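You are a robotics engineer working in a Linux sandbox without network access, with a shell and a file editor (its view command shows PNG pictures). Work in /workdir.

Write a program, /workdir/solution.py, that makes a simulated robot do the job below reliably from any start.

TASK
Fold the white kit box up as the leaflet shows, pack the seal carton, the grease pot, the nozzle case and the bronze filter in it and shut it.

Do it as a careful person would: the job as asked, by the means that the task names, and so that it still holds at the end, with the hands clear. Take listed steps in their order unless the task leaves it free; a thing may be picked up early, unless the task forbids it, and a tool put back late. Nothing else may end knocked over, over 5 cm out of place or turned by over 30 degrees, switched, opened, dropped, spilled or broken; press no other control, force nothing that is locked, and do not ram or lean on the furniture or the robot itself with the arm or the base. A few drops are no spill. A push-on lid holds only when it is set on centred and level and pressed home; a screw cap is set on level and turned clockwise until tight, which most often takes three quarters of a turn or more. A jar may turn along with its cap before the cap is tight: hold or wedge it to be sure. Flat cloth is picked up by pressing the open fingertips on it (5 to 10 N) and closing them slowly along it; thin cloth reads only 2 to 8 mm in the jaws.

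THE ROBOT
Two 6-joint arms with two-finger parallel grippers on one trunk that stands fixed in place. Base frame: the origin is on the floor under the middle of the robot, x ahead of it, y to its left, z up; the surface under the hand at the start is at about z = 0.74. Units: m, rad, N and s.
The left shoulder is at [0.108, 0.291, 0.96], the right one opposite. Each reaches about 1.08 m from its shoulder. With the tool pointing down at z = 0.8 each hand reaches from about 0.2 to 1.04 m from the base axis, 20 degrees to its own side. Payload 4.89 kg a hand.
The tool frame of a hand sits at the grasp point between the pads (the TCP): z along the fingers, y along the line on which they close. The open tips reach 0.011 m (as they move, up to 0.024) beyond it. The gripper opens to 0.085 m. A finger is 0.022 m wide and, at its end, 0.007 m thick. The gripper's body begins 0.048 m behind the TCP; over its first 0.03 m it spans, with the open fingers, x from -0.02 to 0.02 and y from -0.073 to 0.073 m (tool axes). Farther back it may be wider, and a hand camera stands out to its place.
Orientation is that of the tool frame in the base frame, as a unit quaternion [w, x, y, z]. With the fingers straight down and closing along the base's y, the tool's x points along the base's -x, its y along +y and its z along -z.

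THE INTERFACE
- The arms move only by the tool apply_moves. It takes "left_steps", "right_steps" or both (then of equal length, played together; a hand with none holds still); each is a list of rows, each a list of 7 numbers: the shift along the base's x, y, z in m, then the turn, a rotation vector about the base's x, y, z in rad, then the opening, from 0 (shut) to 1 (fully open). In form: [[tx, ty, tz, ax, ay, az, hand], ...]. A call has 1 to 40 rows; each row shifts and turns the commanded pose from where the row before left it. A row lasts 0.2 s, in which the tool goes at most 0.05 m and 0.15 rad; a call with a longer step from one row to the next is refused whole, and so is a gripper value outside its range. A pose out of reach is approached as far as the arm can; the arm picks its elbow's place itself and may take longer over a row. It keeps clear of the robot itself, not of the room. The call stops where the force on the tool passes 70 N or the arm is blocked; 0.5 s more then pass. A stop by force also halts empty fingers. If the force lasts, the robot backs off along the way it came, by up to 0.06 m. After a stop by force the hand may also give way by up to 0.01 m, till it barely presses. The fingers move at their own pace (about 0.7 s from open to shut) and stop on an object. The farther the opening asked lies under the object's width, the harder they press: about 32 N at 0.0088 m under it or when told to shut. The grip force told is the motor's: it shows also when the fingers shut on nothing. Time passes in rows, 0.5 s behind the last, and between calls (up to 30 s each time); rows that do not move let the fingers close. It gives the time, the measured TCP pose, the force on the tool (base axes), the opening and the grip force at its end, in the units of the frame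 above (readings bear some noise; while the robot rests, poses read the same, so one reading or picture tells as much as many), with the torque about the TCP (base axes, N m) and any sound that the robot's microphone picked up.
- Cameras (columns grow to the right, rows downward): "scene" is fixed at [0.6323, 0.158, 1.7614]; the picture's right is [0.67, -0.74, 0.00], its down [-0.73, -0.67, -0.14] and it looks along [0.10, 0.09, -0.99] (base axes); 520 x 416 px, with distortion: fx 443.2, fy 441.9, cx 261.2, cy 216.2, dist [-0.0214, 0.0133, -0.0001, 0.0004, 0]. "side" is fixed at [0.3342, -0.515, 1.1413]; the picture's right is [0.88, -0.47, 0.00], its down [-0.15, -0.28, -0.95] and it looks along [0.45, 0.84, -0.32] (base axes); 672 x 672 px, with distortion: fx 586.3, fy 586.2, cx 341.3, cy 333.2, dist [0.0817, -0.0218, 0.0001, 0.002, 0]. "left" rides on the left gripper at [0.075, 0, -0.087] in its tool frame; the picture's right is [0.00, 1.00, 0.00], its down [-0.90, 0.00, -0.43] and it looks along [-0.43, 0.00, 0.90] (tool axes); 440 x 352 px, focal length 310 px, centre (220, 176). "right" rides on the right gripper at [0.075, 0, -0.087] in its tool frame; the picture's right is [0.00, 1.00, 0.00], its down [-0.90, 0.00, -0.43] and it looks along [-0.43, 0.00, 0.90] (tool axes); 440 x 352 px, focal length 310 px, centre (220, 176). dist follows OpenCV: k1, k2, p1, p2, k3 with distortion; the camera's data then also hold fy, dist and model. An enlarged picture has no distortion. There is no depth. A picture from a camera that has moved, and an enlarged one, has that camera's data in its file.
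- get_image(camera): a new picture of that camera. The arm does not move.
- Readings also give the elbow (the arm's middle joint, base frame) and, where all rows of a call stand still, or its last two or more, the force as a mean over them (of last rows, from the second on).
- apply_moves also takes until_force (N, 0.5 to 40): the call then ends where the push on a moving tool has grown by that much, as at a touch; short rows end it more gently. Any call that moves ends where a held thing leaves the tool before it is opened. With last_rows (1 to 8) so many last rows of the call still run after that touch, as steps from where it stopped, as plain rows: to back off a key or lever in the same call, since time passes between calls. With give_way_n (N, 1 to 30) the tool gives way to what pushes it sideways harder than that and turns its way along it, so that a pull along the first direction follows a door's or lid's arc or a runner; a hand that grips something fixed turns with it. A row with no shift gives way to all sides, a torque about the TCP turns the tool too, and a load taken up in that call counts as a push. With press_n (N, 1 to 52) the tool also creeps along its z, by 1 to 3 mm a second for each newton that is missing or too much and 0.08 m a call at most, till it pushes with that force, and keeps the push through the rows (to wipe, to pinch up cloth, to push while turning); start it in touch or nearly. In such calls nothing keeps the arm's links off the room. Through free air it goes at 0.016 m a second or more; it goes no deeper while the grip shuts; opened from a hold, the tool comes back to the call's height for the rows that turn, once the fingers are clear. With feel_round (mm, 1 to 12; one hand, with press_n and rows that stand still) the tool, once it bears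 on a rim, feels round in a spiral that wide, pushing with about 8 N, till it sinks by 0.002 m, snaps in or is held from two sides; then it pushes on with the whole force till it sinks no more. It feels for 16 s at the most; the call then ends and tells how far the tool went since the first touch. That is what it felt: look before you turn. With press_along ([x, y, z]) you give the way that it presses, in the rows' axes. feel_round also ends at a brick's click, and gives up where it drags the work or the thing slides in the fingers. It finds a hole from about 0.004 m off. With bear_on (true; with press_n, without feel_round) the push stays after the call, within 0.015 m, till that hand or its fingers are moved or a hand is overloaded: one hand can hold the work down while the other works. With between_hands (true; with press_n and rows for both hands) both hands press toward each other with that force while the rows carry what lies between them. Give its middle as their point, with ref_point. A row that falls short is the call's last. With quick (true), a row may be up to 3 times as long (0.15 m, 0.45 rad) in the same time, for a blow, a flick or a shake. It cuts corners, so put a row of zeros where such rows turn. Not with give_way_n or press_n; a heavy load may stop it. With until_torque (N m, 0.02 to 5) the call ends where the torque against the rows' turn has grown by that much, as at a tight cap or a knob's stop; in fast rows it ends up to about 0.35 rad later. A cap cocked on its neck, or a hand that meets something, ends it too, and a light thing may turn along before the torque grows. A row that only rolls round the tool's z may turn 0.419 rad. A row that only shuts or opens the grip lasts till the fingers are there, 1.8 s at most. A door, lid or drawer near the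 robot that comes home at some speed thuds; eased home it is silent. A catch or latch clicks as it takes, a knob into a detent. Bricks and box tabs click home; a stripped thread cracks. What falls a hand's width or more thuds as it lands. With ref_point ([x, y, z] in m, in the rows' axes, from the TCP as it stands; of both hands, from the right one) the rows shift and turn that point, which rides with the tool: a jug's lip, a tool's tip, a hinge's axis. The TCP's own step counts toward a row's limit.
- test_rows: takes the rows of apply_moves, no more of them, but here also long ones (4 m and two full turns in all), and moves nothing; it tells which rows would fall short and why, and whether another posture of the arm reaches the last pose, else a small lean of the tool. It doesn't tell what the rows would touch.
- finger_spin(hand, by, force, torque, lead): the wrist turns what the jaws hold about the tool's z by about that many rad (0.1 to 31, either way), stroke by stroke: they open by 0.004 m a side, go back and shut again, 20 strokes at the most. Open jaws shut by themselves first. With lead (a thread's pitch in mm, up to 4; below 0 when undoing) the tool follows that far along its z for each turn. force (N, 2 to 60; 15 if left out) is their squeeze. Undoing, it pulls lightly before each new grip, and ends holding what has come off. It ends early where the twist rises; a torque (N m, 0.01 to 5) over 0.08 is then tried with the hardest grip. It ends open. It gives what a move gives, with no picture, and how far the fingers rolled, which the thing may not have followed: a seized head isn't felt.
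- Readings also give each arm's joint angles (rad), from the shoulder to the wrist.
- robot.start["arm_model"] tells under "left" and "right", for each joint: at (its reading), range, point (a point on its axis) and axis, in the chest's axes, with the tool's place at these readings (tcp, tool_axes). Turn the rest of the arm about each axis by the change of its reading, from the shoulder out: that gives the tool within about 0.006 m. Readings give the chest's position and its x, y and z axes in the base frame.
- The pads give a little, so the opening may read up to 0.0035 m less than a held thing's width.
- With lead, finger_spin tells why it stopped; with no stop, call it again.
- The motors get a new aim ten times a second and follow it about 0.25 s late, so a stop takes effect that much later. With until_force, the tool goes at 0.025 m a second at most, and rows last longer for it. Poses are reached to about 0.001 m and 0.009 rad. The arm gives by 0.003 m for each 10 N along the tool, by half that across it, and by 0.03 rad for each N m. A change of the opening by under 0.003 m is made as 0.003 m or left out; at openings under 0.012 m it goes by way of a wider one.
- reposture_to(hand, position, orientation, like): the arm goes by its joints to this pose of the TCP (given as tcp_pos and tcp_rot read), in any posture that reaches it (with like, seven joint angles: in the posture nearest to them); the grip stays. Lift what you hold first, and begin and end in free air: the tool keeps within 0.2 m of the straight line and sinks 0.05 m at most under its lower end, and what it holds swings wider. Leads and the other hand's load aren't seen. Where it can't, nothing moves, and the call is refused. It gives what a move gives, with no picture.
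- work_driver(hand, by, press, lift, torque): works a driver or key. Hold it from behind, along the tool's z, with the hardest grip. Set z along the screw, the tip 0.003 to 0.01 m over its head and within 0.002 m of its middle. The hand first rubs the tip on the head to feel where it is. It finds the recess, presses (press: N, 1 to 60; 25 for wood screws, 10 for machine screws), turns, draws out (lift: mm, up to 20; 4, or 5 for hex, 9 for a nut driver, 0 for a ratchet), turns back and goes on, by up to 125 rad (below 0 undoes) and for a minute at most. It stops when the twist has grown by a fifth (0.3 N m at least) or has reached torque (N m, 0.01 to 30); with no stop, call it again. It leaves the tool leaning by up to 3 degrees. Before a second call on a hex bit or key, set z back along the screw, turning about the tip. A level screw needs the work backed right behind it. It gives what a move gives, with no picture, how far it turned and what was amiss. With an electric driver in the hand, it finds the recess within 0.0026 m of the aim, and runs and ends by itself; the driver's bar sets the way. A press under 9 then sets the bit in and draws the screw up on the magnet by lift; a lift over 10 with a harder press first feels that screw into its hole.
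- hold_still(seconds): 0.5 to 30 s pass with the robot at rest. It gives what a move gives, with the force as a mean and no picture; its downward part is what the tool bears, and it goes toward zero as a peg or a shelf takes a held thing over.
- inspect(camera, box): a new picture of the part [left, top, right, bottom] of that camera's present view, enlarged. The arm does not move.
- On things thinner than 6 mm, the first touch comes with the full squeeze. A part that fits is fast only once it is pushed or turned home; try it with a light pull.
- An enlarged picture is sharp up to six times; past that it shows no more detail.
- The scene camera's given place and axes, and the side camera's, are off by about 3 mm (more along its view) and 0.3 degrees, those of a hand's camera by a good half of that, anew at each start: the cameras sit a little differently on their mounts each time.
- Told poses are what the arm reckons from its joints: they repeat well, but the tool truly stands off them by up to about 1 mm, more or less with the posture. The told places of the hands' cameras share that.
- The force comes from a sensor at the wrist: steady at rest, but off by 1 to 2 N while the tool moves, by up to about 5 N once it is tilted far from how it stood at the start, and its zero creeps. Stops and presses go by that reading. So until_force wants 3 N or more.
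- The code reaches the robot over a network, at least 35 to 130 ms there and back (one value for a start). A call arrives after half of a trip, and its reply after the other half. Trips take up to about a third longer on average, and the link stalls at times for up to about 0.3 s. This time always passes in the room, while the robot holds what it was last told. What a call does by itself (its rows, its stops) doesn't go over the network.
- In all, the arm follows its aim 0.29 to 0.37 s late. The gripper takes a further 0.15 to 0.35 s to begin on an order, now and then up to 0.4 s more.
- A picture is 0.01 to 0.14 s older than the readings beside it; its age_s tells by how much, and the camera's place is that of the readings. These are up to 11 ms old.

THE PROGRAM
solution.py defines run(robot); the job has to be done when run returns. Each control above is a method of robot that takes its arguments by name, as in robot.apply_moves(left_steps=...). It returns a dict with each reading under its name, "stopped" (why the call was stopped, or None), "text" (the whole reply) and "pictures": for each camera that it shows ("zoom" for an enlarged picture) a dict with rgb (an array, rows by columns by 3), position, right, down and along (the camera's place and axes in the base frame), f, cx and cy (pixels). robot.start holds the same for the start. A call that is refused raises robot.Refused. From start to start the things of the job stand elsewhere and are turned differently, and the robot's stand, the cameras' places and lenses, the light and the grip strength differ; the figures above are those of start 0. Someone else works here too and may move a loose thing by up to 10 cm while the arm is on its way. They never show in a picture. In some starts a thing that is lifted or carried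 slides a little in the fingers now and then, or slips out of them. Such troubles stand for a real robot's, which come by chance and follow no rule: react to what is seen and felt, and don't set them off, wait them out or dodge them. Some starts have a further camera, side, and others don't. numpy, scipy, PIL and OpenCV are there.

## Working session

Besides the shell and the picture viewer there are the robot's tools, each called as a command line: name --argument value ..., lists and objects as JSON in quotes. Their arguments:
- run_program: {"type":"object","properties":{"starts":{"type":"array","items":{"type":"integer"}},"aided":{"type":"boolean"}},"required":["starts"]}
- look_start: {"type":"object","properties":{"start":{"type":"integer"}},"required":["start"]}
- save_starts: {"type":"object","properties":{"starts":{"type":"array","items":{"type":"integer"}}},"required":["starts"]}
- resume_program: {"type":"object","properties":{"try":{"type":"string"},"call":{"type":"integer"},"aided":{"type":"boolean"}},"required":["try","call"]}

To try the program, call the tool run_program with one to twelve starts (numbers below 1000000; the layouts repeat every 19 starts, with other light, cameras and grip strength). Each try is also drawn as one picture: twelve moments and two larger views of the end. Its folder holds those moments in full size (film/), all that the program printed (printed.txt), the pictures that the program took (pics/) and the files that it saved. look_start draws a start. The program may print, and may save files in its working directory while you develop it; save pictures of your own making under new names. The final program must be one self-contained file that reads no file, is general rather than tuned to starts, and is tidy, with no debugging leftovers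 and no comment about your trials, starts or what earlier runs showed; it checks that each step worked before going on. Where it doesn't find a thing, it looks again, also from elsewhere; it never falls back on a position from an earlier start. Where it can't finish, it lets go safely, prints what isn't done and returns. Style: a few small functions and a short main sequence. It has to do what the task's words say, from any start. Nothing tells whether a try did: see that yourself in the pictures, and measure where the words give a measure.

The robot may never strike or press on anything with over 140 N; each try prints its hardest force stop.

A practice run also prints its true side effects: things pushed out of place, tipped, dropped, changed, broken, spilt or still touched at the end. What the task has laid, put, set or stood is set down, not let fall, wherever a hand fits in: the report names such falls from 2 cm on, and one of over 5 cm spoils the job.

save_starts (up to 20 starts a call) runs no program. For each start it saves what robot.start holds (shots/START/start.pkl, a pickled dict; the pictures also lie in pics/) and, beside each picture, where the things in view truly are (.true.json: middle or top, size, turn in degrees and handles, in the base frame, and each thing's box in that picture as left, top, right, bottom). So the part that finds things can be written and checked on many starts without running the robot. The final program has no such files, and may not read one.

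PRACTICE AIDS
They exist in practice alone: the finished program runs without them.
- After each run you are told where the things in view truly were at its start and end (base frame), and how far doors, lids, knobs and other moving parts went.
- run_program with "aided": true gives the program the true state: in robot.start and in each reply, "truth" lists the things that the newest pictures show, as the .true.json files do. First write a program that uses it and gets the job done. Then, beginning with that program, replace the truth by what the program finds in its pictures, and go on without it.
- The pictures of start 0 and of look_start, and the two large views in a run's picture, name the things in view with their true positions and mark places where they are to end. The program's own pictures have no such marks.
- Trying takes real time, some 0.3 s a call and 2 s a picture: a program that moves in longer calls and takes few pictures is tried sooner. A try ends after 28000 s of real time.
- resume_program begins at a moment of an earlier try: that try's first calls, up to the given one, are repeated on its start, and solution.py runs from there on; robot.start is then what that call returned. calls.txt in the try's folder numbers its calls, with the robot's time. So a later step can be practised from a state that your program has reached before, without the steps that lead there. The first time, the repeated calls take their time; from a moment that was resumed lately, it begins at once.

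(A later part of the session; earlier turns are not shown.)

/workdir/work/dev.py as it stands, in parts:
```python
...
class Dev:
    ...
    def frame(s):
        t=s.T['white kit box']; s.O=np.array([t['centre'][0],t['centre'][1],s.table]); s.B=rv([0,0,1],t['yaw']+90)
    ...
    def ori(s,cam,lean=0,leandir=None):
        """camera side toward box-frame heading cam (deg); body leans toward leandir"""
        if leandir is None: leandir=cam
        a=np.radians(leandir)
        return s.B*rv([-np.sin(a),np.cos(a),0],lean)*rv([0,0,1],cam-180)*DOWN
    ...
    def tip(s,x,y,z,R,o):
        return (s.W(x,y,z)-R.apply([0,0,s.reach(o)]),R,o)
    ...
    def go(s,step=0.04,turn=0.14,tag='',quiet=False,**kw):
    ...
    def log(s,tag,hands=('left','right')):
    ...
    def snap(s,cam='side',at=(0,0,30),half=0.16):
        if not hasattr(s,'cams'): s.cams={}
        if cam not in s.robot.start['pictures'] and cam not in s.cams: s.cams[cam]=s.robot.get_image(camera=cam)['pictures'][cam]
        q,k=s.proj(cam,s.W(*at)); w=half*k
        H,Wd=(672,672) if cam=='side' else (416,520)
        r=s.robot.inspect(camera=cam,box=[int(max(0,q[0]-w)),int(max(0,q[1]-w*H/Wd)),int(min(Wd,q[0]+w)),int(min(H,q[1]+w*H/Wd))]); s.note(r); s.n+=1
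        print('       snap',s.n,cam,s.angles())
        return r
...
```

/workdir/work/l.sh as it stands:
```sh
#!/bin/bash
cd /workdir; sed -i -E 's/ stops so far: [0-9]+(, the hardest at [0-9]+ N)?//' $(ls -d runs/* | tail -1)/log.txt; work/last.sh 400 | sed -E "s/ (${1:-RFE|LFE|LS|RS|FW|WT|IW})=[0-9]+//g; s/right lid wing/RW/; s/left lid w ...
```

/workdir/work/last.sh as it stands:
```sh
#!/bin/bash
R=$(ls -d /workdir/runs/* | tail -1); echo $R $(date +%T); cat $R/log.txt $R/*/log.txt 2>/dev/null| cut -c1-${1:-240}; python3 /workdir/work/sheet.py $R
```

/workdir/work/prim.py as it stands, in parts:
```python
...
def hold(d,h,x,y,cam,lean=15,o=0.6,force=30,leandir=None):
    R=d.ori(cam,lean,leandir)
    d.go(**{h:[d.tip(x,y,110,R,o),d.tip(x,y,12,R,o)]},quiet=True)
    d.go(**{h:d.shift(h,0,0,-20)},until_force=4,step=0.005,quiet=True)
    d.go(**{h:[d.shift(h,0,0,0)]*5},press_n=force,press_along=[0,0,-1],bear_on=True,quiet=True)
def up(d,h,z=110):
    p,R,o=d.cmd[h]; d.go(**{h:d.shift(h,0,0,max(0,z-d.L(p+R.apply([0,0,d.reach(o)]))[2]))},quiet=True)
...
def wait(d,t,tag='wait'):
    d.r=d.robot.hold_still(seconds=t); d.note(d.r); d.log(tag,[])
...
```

View /workdir/work/a.png

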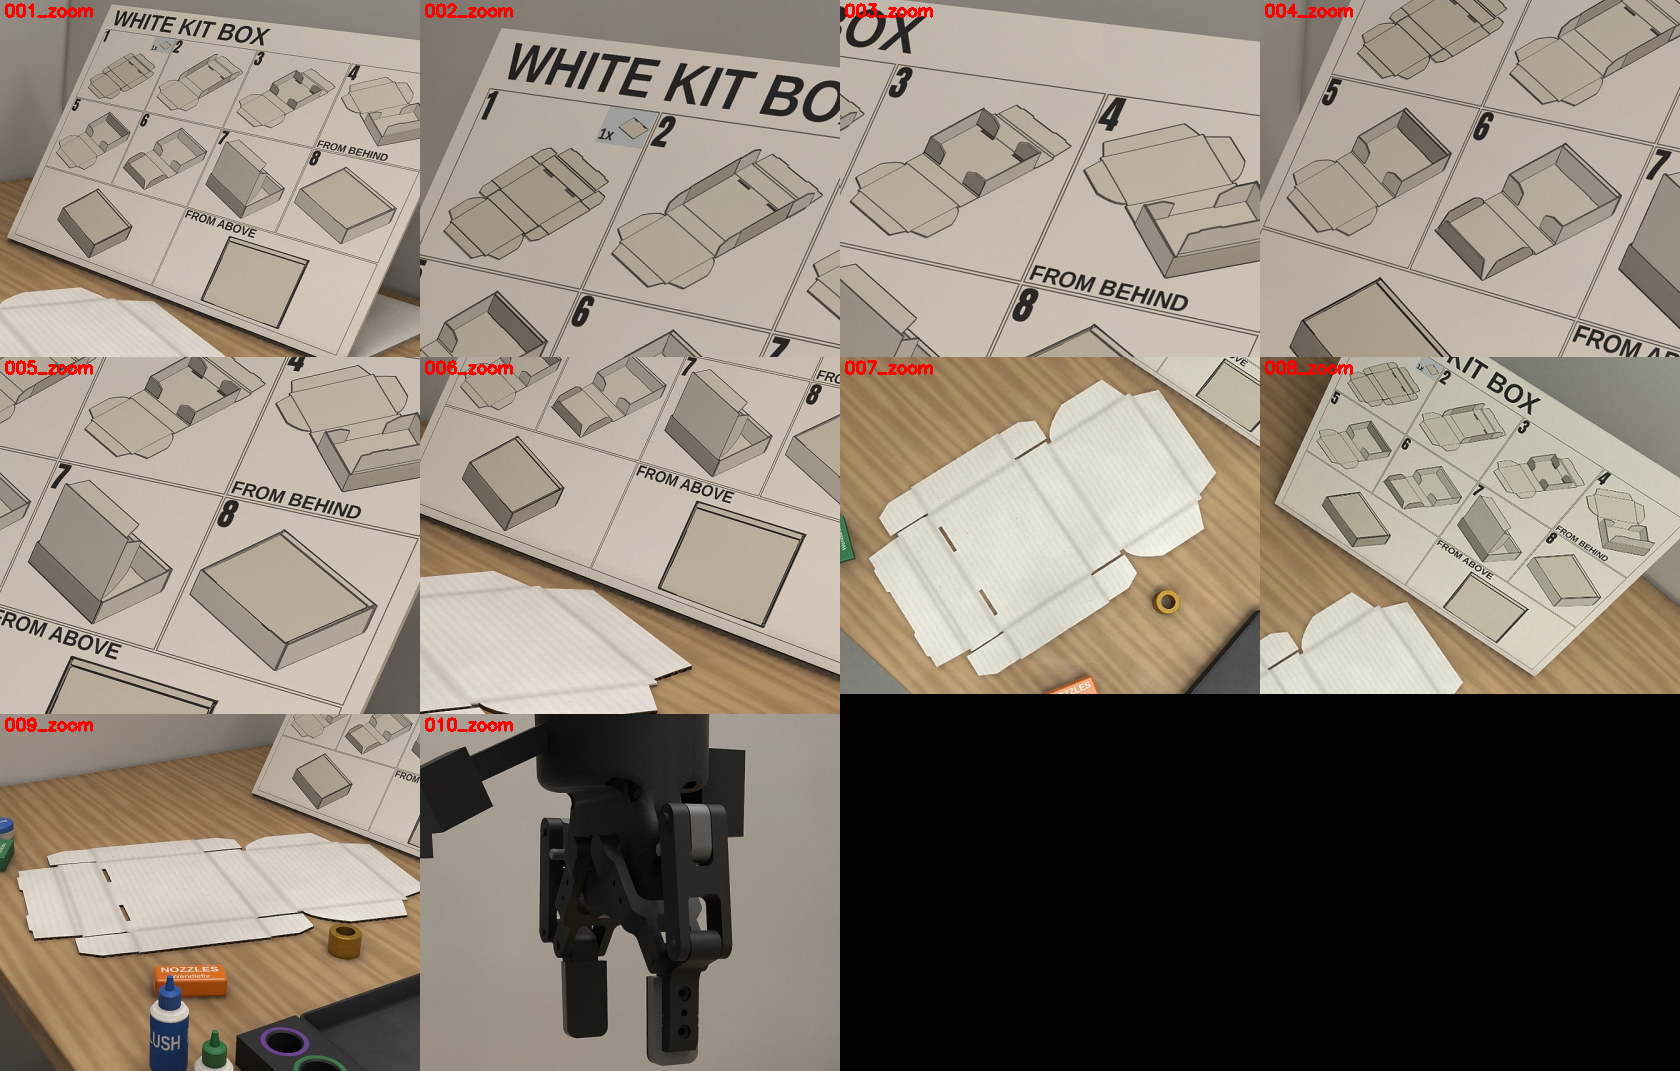

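```bash
cd /workdir; cat > work/e2.py <<'E'
def main(robot):
    d=Dev(robot); d.snap('side',(-40,0,30),0.12); d.frame(); d.cmd['right'][2]=0; d.cmd['left'][2]=0
    def G(bw,o,g,back=0):
        a,b=np.radians([bw,o]); s,t=37,7.5+back
        return d.tip(69+44*np.cos(a)+s*np.cos(b)-t*np.sin(b),82,1.5+44*np.sin(a)+s*np.sin(b)+t*np.cos(b),d.ori(180,o),g/85)
    up(d,'left',80)
    d.go(left=G(0,0,30,70),right=d.tip(25,-25,110,d.ori(-135,25),0),tag='pre')
    hold(d,'right',25,-25,-135,lean=25,o=0); d.log('held')
    d.go(left=[G(0,0,30)],tag='down'); d.go(left=[G(0,0,0)],tag='shut')
    for b in (15,30,45,60,75,88,92):
        d.go(left=G(b,b/2,0),step=.008,turn=.08,tag='lift %d'%b); d.snap('side',(100,0,40),0.16)
    wait(d,8)
    d.go(left=[G(b,o,0) for b,o in ((80,44),(68,42),(56,40))],step=.008,turn=.08,tag='back')
    d.go(left=[G(56,40,24)]*4+[G(56,40,24,60)],tag='let go')
    d.snap('side',(100,0,40),0.16)
E
cat work/dev.py work/prim.py work/fw.py work/e2.py > solution.py
```

```text
(no output)
```

resume_program --try "037_start6" --call 199 --aided true

```text
start 6: the program ran to its end; ended at 398 s after 27 calls; force stops 0; side effects: kit box is still touched; kit grease was dropped, not set down; grease pot was let fall 8 cm into its place; picture: runs/042_start6/film.png
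truly, at the start (base frame, m): white kit box middle [0.507, 0.195, 0.741], turned -90.0 degrees; seal carton middle [0.558, 0.423, 0.749], turned 97.0 degrees; white kit box inside top [0.509, 0.195, 0.743], turned -90.0 degrees; grease pot middle [0.456, 0.372, 0.75], turned 35.0 degrees; nozzle case middle [0.618, 0.023, 0.749], turned -130.0 degrees; bronze filter middle [0.458, 0.002, 0.751], turned -62.0 degrees; blue flush bottle middle [0.453, -0.074, 0.782], turned 22.0 degrees; green primer bottle middle [0.453, -0.132, 0.777], turned 22.0 degrees; white kit box left side middle [0.506, 0.303, 0.741], turned to 0.0 degrees (shut 90.0, open 0.0); white kit box left front ear middle [0.414, 0.302, 0.741], turned to -0.0 degrees (shut 90.0, open 0.0); white kit box right back ear middle [0.598, 0.088, 0.741], turned to 0.0 degrees (shut 90.0, open 0.0); white kit box right side middle [0.508, 0.087, 0.741], turned to 0.0 degrees (shut 90.0, open 0.0); yellow oil bottle middle [0.453, -0.19, 0.779], turned 22.0 degrees; white kit box left back ear middle [0.597, 0.304, 0.741], turned to 0.0 degrees (shut 90.0, open 0.0); black caddy middle [0.635, -0.19, 0.753], turned 0.0 degrees; white kit box right lid wing middle [0.687, 0.099, 0.741], turned to 0.0 degrees (shut 90.0, open 0.0)
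truly, at the end (base frame, m): white kit box middle [0.518, 0.203, 0.741], turned -90.0 degrees; seal carton middle [0.558, 0.423, 0.749], turned 97.0 degrees; white kit box inside top [0.52, 0.203, 0.743], turned -90.0 degrees; grease pot middle [0.473, 0.495, 0.75], turned 26.0 degrees; nozzle case middle [0.618, 0.023, 0.749], turned -130.0 degrees; bronze filter middle [0.458, 0.002, 0.751], turned -62.0 degrees; white kit box right side middle [0.519, 0.116, 0.763], turned to 89.5 degrees (shut 90.0, open 0.0); white kit box right back ear middle [0.585, 0.141, 0.763], turned to 87.2 degrees (shut 90.0, open 0.0); white kit box back wall middle [0.603, 0.203, 0.756], turned to 42.2 degrees (shut 90.0, open 0.0); white kit box inner wall middle [0.456, 0.202, 0.763], turned to 85.9 degrees (shut 90.0, open 0.0); white kit box right front ear middle [0.453, 0.142, 0.763], turned to 89.5 degrees (shut 90.0, open 0.0); white kit box wall top middle [0.452, 0.202, 0.784], turned to 93.1 degrees (shut 90.0, open 0.0); white kit box front wall middle [0.449, 0.202, 0.763], turned to 89.3 degrees (shut 90.0, open 0.0); white kit box left back ear middle [0.585, 0.265, 0.763], turned to 85.7 degrees (shut 90.0, open 0.0); white kit box left lid wing middle [0.673, 0.286, 0.811], turned to 90.1 degrees (shut 90.0, open 0.0); white kit box left side middle [0.517, 0.289, 0.763], turned to 89.7 degrees (shut 90.0, open 0.0)
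truly, parts that move: white kit box left side turns from 90 (shut) to 0 (open) degrees: 0 at the start, 0 to 89.7 on the way, 89.7 at the end; white kit box left front ear turns from 90 (shut) to 0 (open) degrees: -0 at the start, -0 to -0 on the way, -0 at the end; white kit box right back ear turns from 90 (shut) to 0 (open) degrees: 0 at the start, 0 to 89.4 on the way, 87.2 at the end; white kit box right side turns from 90 (shut) to 0 (open) degrees: 0 at the start, 0 to 89.5 on the way, 89.5 at the end; white kit box left back ear turns from 90 (shut) to 0 (open) degrees: 0 at the start, 0 to 89.4 on the way, 85.7 at the end; white kit box right lid wing turns from 90 (shut) to 0 (open) degrees: 0 at the start, 0 to 102.5 on the way, 102.5 at the end; white kit box lid flap turns from 90 (shut) to 0 (open) degrees: 103.5 at the start, 103.5 to 103.5 on the way, 103.5 at the end; white kit box lid turns from 90 (shut) to 0 (open) degrees: 0.1 at the start, -41 to 0.1 on the way, -15.1 at the end
```

```bash
/workdir/work/l.sh
```

```text
/workdir/runs/042_start6 08:30:06
       snap 1 side TK=104 RW=102 LW=102 RBE=87 LBE=85
 368.5 pre | L (150.1 82.3 79.3) e(0.0 -0.3 -0.3) F(0.3 -0.3 0.9) g30.0 | R (25.2 -25.0 110.6) e(-0.2 0.1 -0.6) F(0.3 -0.4 -1.7) g0.0 | box(0 0 2 y-90 t0) LW=102 LBE=85 RBE=87
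 373.1 held | L (149.8 82.0 79.5) e(0.3 0.0 -0.5) F(0.6 -0.5 1.0) g30.0 | R (25.4 -24.7 6.4) e(0.0 0.0 0.0) F(-5.3 -5.7 29.5) g0.0 | box(0 0 1 y-90 t0) RBE=87 LW=102 LBE=85
 374.2 down | L (150.0 82.1 9.9) e(0.1 -0.1 -0.9) F(-0.3 0.2 1.2) g30.0 | box(0 0 1 y-90 t0) LW=102 RBE=87 LBE=85
 375.8 shut | L (150.2 82.6 9.8) e(-0.1 -0.6 -0.8) F(0.3 -0.2 1.7) g2.7 | box(0 1 1 y-90 t0) LW=90 RBE=87 LBE=85
 377.1 lift 15 | L (147.6 82.6 24.1) e(0.0 -0.5 1.0) F(3.5 2.0 -3.8) g2.7 | box(0 1 1 y-90 t0) LW=90 RBE=87 BW=12 LBE=85 lid=-4
       snap 10 side LW=90 RBE=87 BW=12 LBE=85 lid=-4
 378.6 lift 30 | L (141.8 83.0 38.8) e(-0.6 -0.9 1.6) F(2.7 1.8 -5.0) g2.7 | box(0 1 1 y-90 t0) LW=90 RBE=87 BW=26 LBE=85 lid=-10
       snap 12 side LW=90 RBE=87 BW=26 LBE=85 lid=-10
 380.0 lift 45 | L (132.3 83.3 52.8) e(-0.4 -1.1 1.1) F(4.2 1.4 -5.5) g2.7 | box(0 1 1 y-90 t0) LW=90 RBE=87 BW=42 LBE=86 lid=-18
       snap 14 side LW=90 RBE=87 BW=42 LBE=86 lid=-18
 381.5 lift 60 | L (121.1 83.3 63.5) e(-1.4 -1.1 1.3) F(4.2 2.4 -4.0) g3.2 | box(0 1 1 y-90 t0) LW=90 RBE=87 BW=56 LBE=87 lid=-25
       snap 16 side LW=90 RBE=87 BW=56 LBE=87 lid=-25
 382.9 lift 75 | L (106.8 83.7 72.3) e(-1.3 -1.6 0.5) F(4.2 2.9 -2.0) g2.7 | box(0 1 1 y-90 t0) LW=90 RBE=88 BW=71 LBE=88 lid=-32
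       snap 18 side LW=90 RBE=88 BW=71 LBE=88 lid=-32
 384.1 lift 88 | L (93.7 83.6 76.9) e(-1.4 -1.5 -0.0) F(4.1 2.7 -2.0) g3.2 | box(0 1 1 y-90 t0) LW=90 RBE=89 BW=84 LBE=89 lid=-39
       snap 20 side LW=90 RBE=89 BW=84 LBE=89 lid=-39
 385.2 lift 92 | L (89.5 83.4 77.8) e(-1.4 -1.3 -0.2) F(3.0 3.1 -1.7) g3.2 | box(0 1 1 y-90 t0) LW=90 RBE=89 BW=88 LBE=89 lid=-41
       snap 22 side LW=90 RBE=89 BW=88 LBE=89 lid=-41
 393.9 wait | box(0 1 1 y-89 t0) LW=90 RBE=89 BW=88 LBE=89 lid=-41
 395.8 back | L (115.9 83.6 67.6) e(1.3 -1.5 -0.1) F(-2.7 2.6 0.7) g2.7 | box(0 1 1 y-90 t0) LW=90 RBE=87 BW=55 LBE=87 lid=-15
 398.1 let go | L (78.0 82.2 114.0) e(0.6 -0.2 -0.4) F(-1.8 -0.1 0.6) g24.0 | box(0 1 1 y-90 t0) RBE=87 BW=42 LBE=86 LW=90
       snap 25 side RBE=87 BW=42 LBE=86 LW=90
226 398.2 s inspect
```

View /workdir/work/a.png

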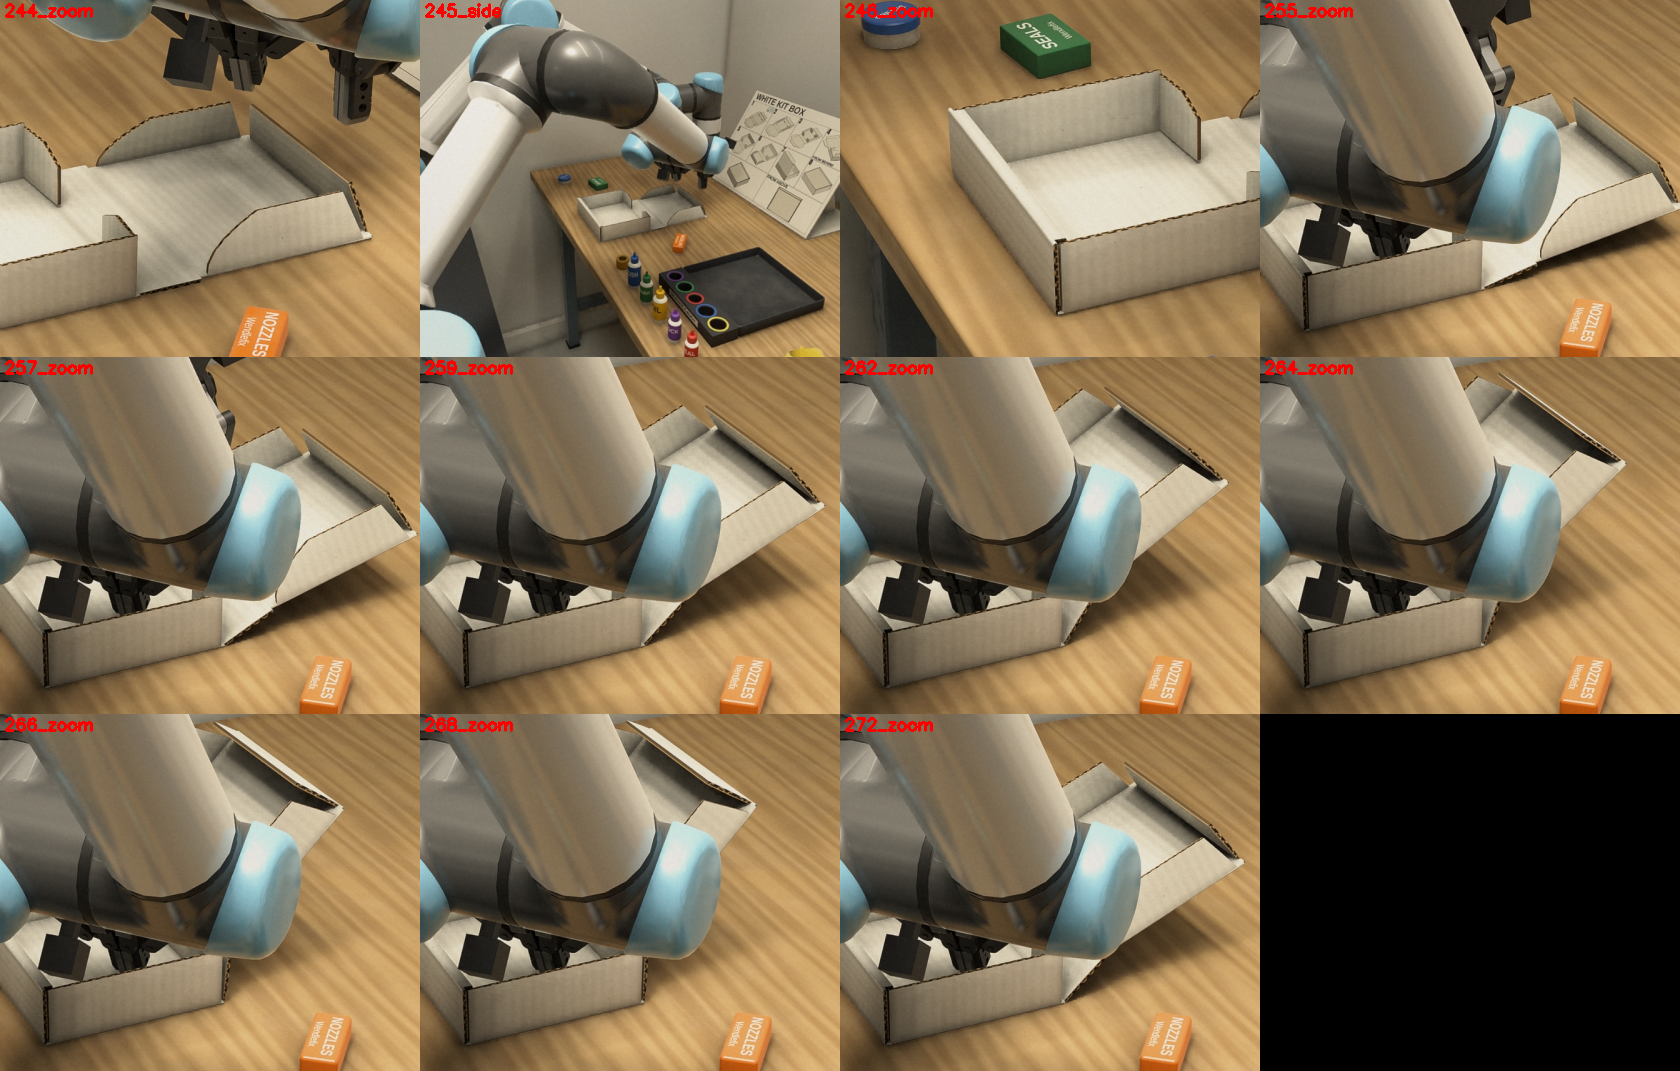

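```bash
cd /workdir; cat work/dev.py work/prim.py work/fw.py; echo ------; cat work/e1.py; echo ------; cat work/e2.py; cat work/l.sh
```

```text
import numpy as np, json
from scipy.spatial.transform import Rotation as Rot
MM=0.001
_log=open('log.txt','w')
def print(*a):
    _log.write(' '.join(map(str,a))+'\n'); _log.flush()
def quat2R(q): return Rot.from_quat([q[1],q[2],q[3],q[0]])
def rv(axis,deg): return Rot.from_rotvec(np.asarray(axis,float)*np.radians(deg))
DOWN=quat2R([0,0,1,0])
SHORT={'left front ear':'LFE','right front ear':'RFE','left back ear':'LBE','right back ear':'RBE','left side':'LS','right side':'RS','front wall':'FW','wall top':'WT','inner wall':'IW','back wall':'BW'}
class Dev:
    def __init__(s,robot):
        s.robot=robot; s.r=robot.start; s.cmd={}; s.T={}; s.n=0
        s.note(s.r)
        for h in ('left','right'):
            s.sync(h); s.cmd[h][2]=min(1,s.r[h+'_finger_gap']/0.085)
        s.table=0.74
        s.frame()
    def note(s,r):
        s.seen=[]
        for t in r.get('truth',[]): s.T[t['name']]=t; s.seen.append(t['name'])
    def frame(s):
        t=s.T['white kit box']; s.O=np.array([t['centre'][0],t['centre'][1],s.table]); s.B=rv([0,0,1],t['yaw']+90)
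    def W(s,x,y,z): return s.O+s.B.apply(np.array([x,y,z])*MM)
    def L(s,p): return s.B.inv().apply(np.asarray(p)-s.O)/MM
    def meas(s,h): return np.array(s.r[h+'_tcp_pos']),quat2R(s.r[h+'_tcp_rot'])
    def sync(s,h):
        p,R=s.meas(h); s.cmd[h]=[p,R,s.cmd[h][2] if h in s.cmd else 1]
    def ori(s,cam,lean=0,leandir=None):
        """camera side toward box-frame heading cam (deg); body leans toward leandir"""
        if leandir is None: leandir=cam
        a=np.radians(leandir)
        return s.B*rv([-np.sin(a),np.cos(a),0],lean)*rv([0,0,1],cam-180)*DOWN
    @staticmethod
    def reach(o):
        return np.interp(o,[0,.25,.5,.75,1],[.0242,.0244,.0225,.0182,.0111])
    def tip(s,x,y,z,R,o):
        return (s.W(x,y,z)-R.apply([0,0,s.reach(o)]),R,o)
    def at(s,x,y,z,R,o,tx=0,ty=0,tz=0):
        '''tool point (tx,ty,tz from the tips, mm) at box point'''
        return (s.W(x,y,z)-R.apply([tx*MM,ty*MM,s.reach(o)+tz*MM]),R,o)
    def rows(s,h,path,counts):
        p,R,o=s.cmd[h]; out=[]
        for (p1,R1,o1),n in zip(path,counts):
            d=(p1-p)/n; w=(R1*R.inv()).as_rotvec()/n
            for i in range(n): out.append([*map(float,d),*map(float,w),float(o1)])
            p,R,o=p1,R1,o1
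        return out
    def go(s,step=0.04,turn=0.14,tag='',quiet=False,**kw):
        paths={h:kw.pop(h) for h in ('left','right') if h in kw}
        paths={h:(v if isinstance(v,list) else [v]) for h,v in paths.items()}
        counts=None
        for h,path in paths.items():
            p,R,_=s.cmd[h]; c=[]
            for p1,R1,_ in path:
                c.append(max(1,int(np.ceil(max(np.linalg.norm(p1-p)/step,(R1*R.inv()).magnitude()/turn)-1e-6)))); p,R=p1,R1
            counts=c if counts is None else np.maximum(counts,c)
        rows={h:s.rows(h,path,counts) for h,path in paths.items()}
        for i in range(0,sum(counts),40):
            s.r=s.robot.apply_moves(**{h+'_steps':r[i:i+40] for h,r in rows.items()},**kw); s.note(s.r); s.n+=1
            if s.r['stopped']: break
        for h,path in paths.items():
            s.cmd[h]=list(path[-1])
            if s.r['stopped'] or 'press_n' in kw: s.sync(h)
        if not quiet: s.log(tag,paths)
        return s.r
    def shift(s,h,x,y,z,o=None):
        p,R,o0=s.cmd[h]; return (p+s.B.apply(np.array([x,y,z])*MM),R,o0 if o is None else o)
    def angles(s):
        return ' '.join('%s=%.0f'%(SHORT.get(n[14:],n[14:]),s.T[n]['now']) for n in s.seen if 'now' in s.T[n] and abs(s.T[n]['now'])>0.6)
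    def log(s,tag,hands=('left','right')):
        t=s.T['white kit box']; out='%6.1f %s'%(s.r.get('time_s',0),tag)
        for h in hands:
            p,R=s.meas(h); g=s.r[h+'_finger_gap']; tp=s.L(p+R.apply([0,0,s.reach(g/.085)])); F=s.B.inv().apply(s.r[h+'_ft_force'])
            e=s.B.inv().apply(s.cmd[h][0]-p)/MM
            out+=' | %s (%.1f %.1f %.1f) e(%.1f %.1f %.1f) F(%.1f %.1f %.1f) g%.1f'%(h[0].upper(),*tp,*e,*F,g/MM)
        b=s.L(t['centre'])
        out+=' | box(%.0f %.0f %.0f y%.0f t%.0f) %s'%(*b,t['yaw'],t['tilt'],s.angles())
        if s.r['stopped']: out+=' STOP:'+str(s.r['stopped'])[11:70]
        ex=[l for l in s.r['text'].split('\n') if not l.startswith(('left_','right_','time_s','chest','left joints','right joints','stopped','the call'))]
        print(out,*ex)
        if any('out of reach' in l for l in ex) and getattr(s,'strict',True): raise RuntimeError('reach')
    def proj(s,cam,P):
        c=s.robot.start['pictures'][cam] if cam in s.robot.start['pictures'] else s.cams[cam]
        d=np.asarray(P)-c['position']; return np.array([c['f']*(d@c['right'])/(d@c['along'])+c['cx'],c['f']*(d@c['down'])/(d@c['along'])+c['cy']]),c['f']/(d@c['along'])
    def snap(s,cam='side',at=(0,0,30),half=0.16):
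        if not hasattr(s,'cams'): s.cams={}
        if cam not in s.robot.start['pictures'] and cam not in s.cams: s.cams[cam]=s.robot.get_image(camera=cam)['pictures'][cam]
        q,k=s.proj(cam,s.W(*at)); w=half*k
        H,Wd=(672,672) if cam=='side' else (416,520)
        r=s.robot.inspect(camera=cam,box=[int(max(0,q[0]-w)),int(max(0,q[1]-w*H/Wd)),int(min(Wd,q[0]+w)),int(min(H,q[1]+w*H/Wd))]); s.note(r); s.n+=1
        print('       snap',s.n,cam,s.angles())
        return r
def run(robot):
    try: main(robot)
    except Exception:
        import traceback; print(traceback.format_exc()[-500:])
def unit(deg): return np.array([np.cos(np.radians(deg)),np.sin(np.radians(deg))])
def hold(d,h,x,y,cam,lean=15,o=0.6,force=30,leandir=None):
    R=d.ori(cam,lean,leandir)
    d.go(**{h:[d.tip(x,y,110,R,o),d.tip(x,y,12,R,o)]},quiet=True)
    d.go(**{h:d.shift(h,0,0,-20)},until_force=4,step=0.005,quiet=True)
    d.go(**{h:[d.shift(h,0,0,0)]*5},press_n=force,press_along=[0,0,-1],bear_on=True,quiet=True)
def up(d,h,z=110):
    p,R,o=d.cmd[h]; d.go(**{h:d.shift(h,0,0,max(0,z-d.L(p+R.apply([0,0,d.reach(o)]))[2]))},quiet=True)
class Flap:
    """hinge point (x,y), outward heading, length; worker pushes with the finger's narrow side"""
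    def __init__(s,d,h,hinge,out,L,face='back',cam=180):
        s.d,s.h,s.H,s.out,s.L=d,h,np.array(hinge,float),out,L; s.R=d.ori(out,0); s.t=(-11,0)
        if face=='back':
            s.R=d.ori(cam,0); s.t=(0,-6.5*np.sign(d.B.inv().apply(s.R.apply([0,1,0]))[:2]@unit(out)))
    def P(s,r,z):
        q=s.H+unit(s.out)*r; return s.d.at(q[0],q[1],z,s.R,0,*s.t)
    def st(s):
        d=s.d;p,R=d.meas(s.h); q=d.L(p+R.apply([s.t[0]*MM,s.t[1]*MM,d.reach(0)])); F=d.B.inv().apply(d.r[s.h+'_ft_force'])-s.F0
        return (q[:2]-s.H)@unit(s.out),q[2],F[:2]@unit(s.out),F[2]
    def rep(s,path,step=0.01,tag='',**kw):
        d=s.d; d.go(**{s.h:[s.P(*p) for p in path]},quiet=True,step=step,**kw)
        print('  %s cmd %.1f %.1f at %.1f %.1f F %.1f %.1f'%(tag,*path[-1],*s.st()),d.angles(),d.T['white kit box']['centre'],d.r['stopped'] or '')
    def peel(s,bite=16,to=50,slow=False):
        d=s.d;h=s.h
        d.go(**{h:[s.P(s.L+6,110),s.P(s.L+6,6)]},quiet=True)
        s.F0=d.B.inv().apply(d.r[h+'_ft_force'])
        d.go(**{h:d.shift(h,0,0,-15)},until_force=4,step=0.005,quiet=True)
        z0=s.st()[1]
        r=s.L-3; z0-=0.3
        for i in range(4):
            s.rep([(r,z0)],0.003,'bite')
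            F=s.st()[2]
            if F>bite-2: break
            r-=min(5,(bite-F)/2.6)
        L=s.st()[0]; b=L-r
        for lo,hi in ((4,to),) if not slow else [(a,a) for a in range(5,to+1,5)]:
            s.rep([(L*np.cos(a)-b,z0+L*np.sin(a)) for a in np.radians(np.arange(lo,hi+1,4))],0.004,'arc')
        assert s.st()[2]>2.5,'slipped'
    def pol(s,a,r):
        a=np.radians(a); return (r*np.cos(a)+1.5*np.sin(a),1.5+r*np.sin(a)-1.5*np.cos(a))
    def face(s,face,cam=180):
        d=s.d; s.R=d.ori(s.out,0); s.t=(-11,0)
        if face=='back':
            s.R=d.ori(cam,0); s.t=(0,-6.5*np.sign(d.B.inv().apply(s.R.apply([0,1,0]))[:2]@unit(s.out)))
def wait(d,t,tag='wait'):
    d.r=d.robot.hold_still(seconds=t); d.note(d.r); d.log(tag,[])
def away(d,h,sg):
    up(d,h,130); d.go(**{h:d.tip(0,sg*200,150,d.ori(180),0)},quiet=True)
def side(d,sg,secs=10):
    h,k=('left','right') if sg>0 else ('right','left')
    d.go(**{h:d.tip(0,sg*170,130,d.ori(180),0),k:d.tip(0,-sg*43,130,d.ori(-sg*90,17),.5)},quiet=True)
    hold(d,k,0,-sg*43,-sg*90,lean=17,o=.5)
    f=Flap(d,h,(0,sg*86.5),sg*90,43.8); f.peel(18,to=52)
    f.rep([(52,34)]); f.face('side'); f.rep([(54,34),(54,12)],0.04)
    f.rep([(28,14)]+[f.pol(a,33) for a in (60,75,90,105,120,135,145,158)],tag='over')
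    wait(d,secs); 
    f.rep([f.pol(a,33) for a in (140,120,100,80,60)]+[(30,30)],tag='rest')
def ear(d,sg,e,to=151,z=11):
    h='left' if sg>0 else 'right'; R=d.ori(sg*90); r=38
    def P(a,b,z=z): return d.tip(e*(66+a),sg*(86.5-b),z,R,0)
    arc=lambda A:[P(r*np.cos(a),r*np.sin(a),z+np.interp(a,[0,1.2,1.8,2.4],[0,3,3,1])) for a in np.radians(A)]
    d.go(**{h:[P(28,-48,65),P(28,-48)]},quiet=True)
    d.go(**{h:arc([-30,-10,10,30,50,70,90,110,125,to,to])},step=0.015,tag='ear')
    d.go(**{h:arc([120,95,70,40])+[P(32,26,65)]},step=0.03,tag='rest')
def upright(d,sg):
    h='left' if sg>0 else 'right'; R=d.ori(sg*90)
    d.go(**{h:[d.tip(0,sg*118,65,R,0),d.tip(0,sg*118,25,R,0)]},quiet=True)
    d.go(**{h:[d.tip(0,sg*96.5,25,R,0)]*2},step=.008,tag='push')
    d.go(**{h:[d.tip(0,sg*118,25,R,0),d.tip(0,sg*118,65,R,0)]},tag='upright')
def park(d,name,h,x,y):
    d.snap('scene',(0,100,0),0.4)
    t=d.T[name]; R=rv([0,0,1],(t['yaw']+90)%180-90 if t['size'][0]!=t['size'][1] else 0)*DOWN
    d.go(**{h:(np.array([*t['centre'][:2],0.90]),R,1)},quiet=True)
    d.r=d.robot.get_image(camera=h); d.note(d.r); c=d.T[name]['centre']
    d.go(**{h:[(np.array([*c[:2],0.85]),R,.8),(np.array([*c[:2],0.766]),R,.8),(np.array([*c[:2],0.766]),R,0.1)]},quiet=True)
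    d.go(**{h:[(np.array([*c[:2],0.85]),R,.1),(np.array([x,y,0.85]),R,.1),(np.array([x,y,0.767]),R,.1),(np.array([x,y,0.767]),R,.1),(np.array([x,y,0.767]),R,.8),(np.array([x,y,0.88]),R,.8)]},quiet=True)
def fI(d,x,z,lean=0,o=0,y=-10,t=6.5):
    """point t mm outside the +X finger's pad face, at its tip"""
    R=d.ori(-90,lean,180); sg=np.sign(d.B.inv().apply(R.apply([0,1,0]))[0])
    return d.at(x,y,z,R,o,0,sg*(t+o*42.5))
def fO(d,x,z,o,y=-10,lean=0):
    R=d.ori(-90,lean,180); sg=np.sign(d.B.inv().apply(R.apply([0,1,0]))[0])
    return d.at(x,y,z,R,o,0,-sg*(o*42.5))
def flatten(d,f,secs,force=22,r=25):
    f.rep([(46,30)]); f.face('side'); f.rep([(46,30),(46,10)],0.04)
    f.rep([(22,11)]+[f.pol(a,r) for a in (60,75,90,105,120,135,150,165)],tag='over')
    d.go(**{f.h:[d.shift(f.h,0,0,0)]*int(secs*5)},press_n=force,tag='press')
    f.rep([f.pol(a,r) for a in (150,130,110,90,70)]+[(25,30),(25,60)],tag='rest'); d.sync(f.h)
def wing(d,sg,secs=8):
    h,k=('left','right') if sg>0 else ('right','left')
    d.go(**{h:d.tip(180,sg*150,110,d.ori(180),0),k:d.tip(180,-sg*45,110,d.ori(-sg*90,17),.5)},quiet=True)
    hold(d,k,180,-sg*45,-sg*90,lean=17,o=.5)
    f=Flap(d,h,(180,sg*82),sg*90,35.8); f.peel(18,to=52)
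    flatten(d,f,secs)
    up(d,k); d.sync(k); d.snap('side',(170,0,20),.14); d.frame()
def tuck(d,secs=15):
    d.go(left=d.tip(290,0,110,d.ori(90),0),right=d.tip(185,-10,110,d.ori(-135,30),0),tag='pre')
    hold(d,'right',185,-10,-135,lean=30,o=0); d.log('held')
    f=Flap(d,'left',(241,0),0,36,cam=90); f.peel(18,to=52)
    flatten(d,f,secs)
    up(d,'right'); d.sync('right'); d.snap('side',(170,0,20),.14); d.frame()
def lidpt(bw,lid,r):
    a,b=np.radians([bw,bw+lid]); return np.array([69+44*np.cos(a)+r*np.cos(b)+1.5*np.sin(b),1.5+44*np.sin(a)+r*np.sin(b)-1.5*np.cos(b)])
def lidpush(d,bw,lid,r=106,y=5):
    x,z=lidpt(bw,lid,r); o=bw+lid
    k=np.interp(o,[130,140],[1,0]); return d.tip(x+6.5+6.5*k,y,z-6.4*k,d.ori(90),0)
------
def main(robot):
    d=Dev(robot)
    park(d,'grease pot','left',0.46,0.56)
    side(d,-1); up(d,'right',65)
    ear(d,-1,-1); ear(d,-1,1); upright(d,-1); d.snap('side',(0,-40,20),0.14)
    up(d,'right'); up(d,'left'); d.sync('left'); d.frame()
    side(d,1); up(d,'left',65)
    ear(d,1,-1); ear(d,1,1); upright(d,1)
    up(d,'right'); up(d,'left'); d.sync('right'); d.frame()
    d.go(left=d.tip(22,60,130,d.ori(45,30),0),right=d.tip(-175,0,130,d.ori(-90),0),tag='pre')
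    hold(d,'left',22,5,45,lean=30,o=0); d.log('held')
    f=Flap(d,'right',(-69,0),180,92,cam=-90)
    d.go(right=[f.P(100,60),f.P(100,-3)],quiet=True)
    f.F0=d.B.inv().apply(d.r['right_ft_force'])
    z0=-3; r=f.L-4
    for i in range(4):
        f.rep([(r,z0)],0.003,'bite')
        F=f.st()[2]
        if F>13-1.5: break
        r-=min(4,(13-F)/2.2)
    L=f.st()[0]; b=L-r
    A=np.radians([8,16,24,32,40,50,60,70]); l=L-np.minimum(2.5,.07*np.degrees(A))
    f.rep(list(zip(l*np.cos(A)-b,z0+l*np.sin(A))),0.004,'arc')
    f.rep([(50,76),(75,60),(105,60)],tag='rest')
    d.go(right=[fI(d,-165,28,t=13)],quiet=True)
    d.go(right=[fI(d,-69-90*np.cos(a),90*np.sin(a)-21,t=13) for a in np.radians([37,50,65,80])],step=.012,tag='80')
    d.snap('side',(-40,0,30),0.12)
------
def main(robot):
    d=Dev(robot); d.snap('side',(-40,0,30),0.12); d.frame(); d.cmd['right'][2]=0; d.cmd['left'][2]=0
    def G(bw,o,g,back=0):
        a,b=np.radians([bw,o]); s,t=37,7.5+back
        return d.tip(69+44*np.cos(a)+s*np.cos(b)-t*np.sin(b),82,1.5+44*np.sin(a)+s*np.sin(b)+t*np.cos(b),d.ori(180,o),g/85)
    up(d,'left',80)
    d.go(left=G(0,0,30,70),right=d.tip(25,-25,110,d.ori(-135,25),0),tag='pre')
    hold(d,'right',25,-25,-135,lean=25,o=0); d.log('held')
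    d.go(left=[G(0,0,30)],tag='down'); d.go(left=[G(0,0,0)],tag='shut')
    for b in (15,30,45,60,75,88,92):
        d.go(left=G(b,b/2,0),step=.008,turn=.08,tag='lift %d'%b); d.snap('side',(100,0,40),0.16)
    wait(d,8)
    d.go(left=[G(b,o,0) for b,o in ((80,44),(68,42),(56,40))],step=.008,turn=.08,tag='back')
    d.go(left=[G(56,40,24)]*4+[G(56,40,24,60)],tag='let go')
    d.snap('side',(100,0,40),0.16)
#!/bin/bash
cd /workdir; sed -i -E 's/ stops so far: [0-9]+(, the hardest at [0-9]+ N)?//' $(ls -d runs/* | tail -1)/log.txt; work/last.sh 400 | sed -E "s/ (${1:-RFE|LFE|LS|RS|FW|WT|IW})=[0-9]+//g; s/right lid wing/RW/; s/left lid wing/LW/; s/lid flap/TK/" | cut -c1-220; tail -1 $(ls -d runs/* | tail -1)/calls.txt
```

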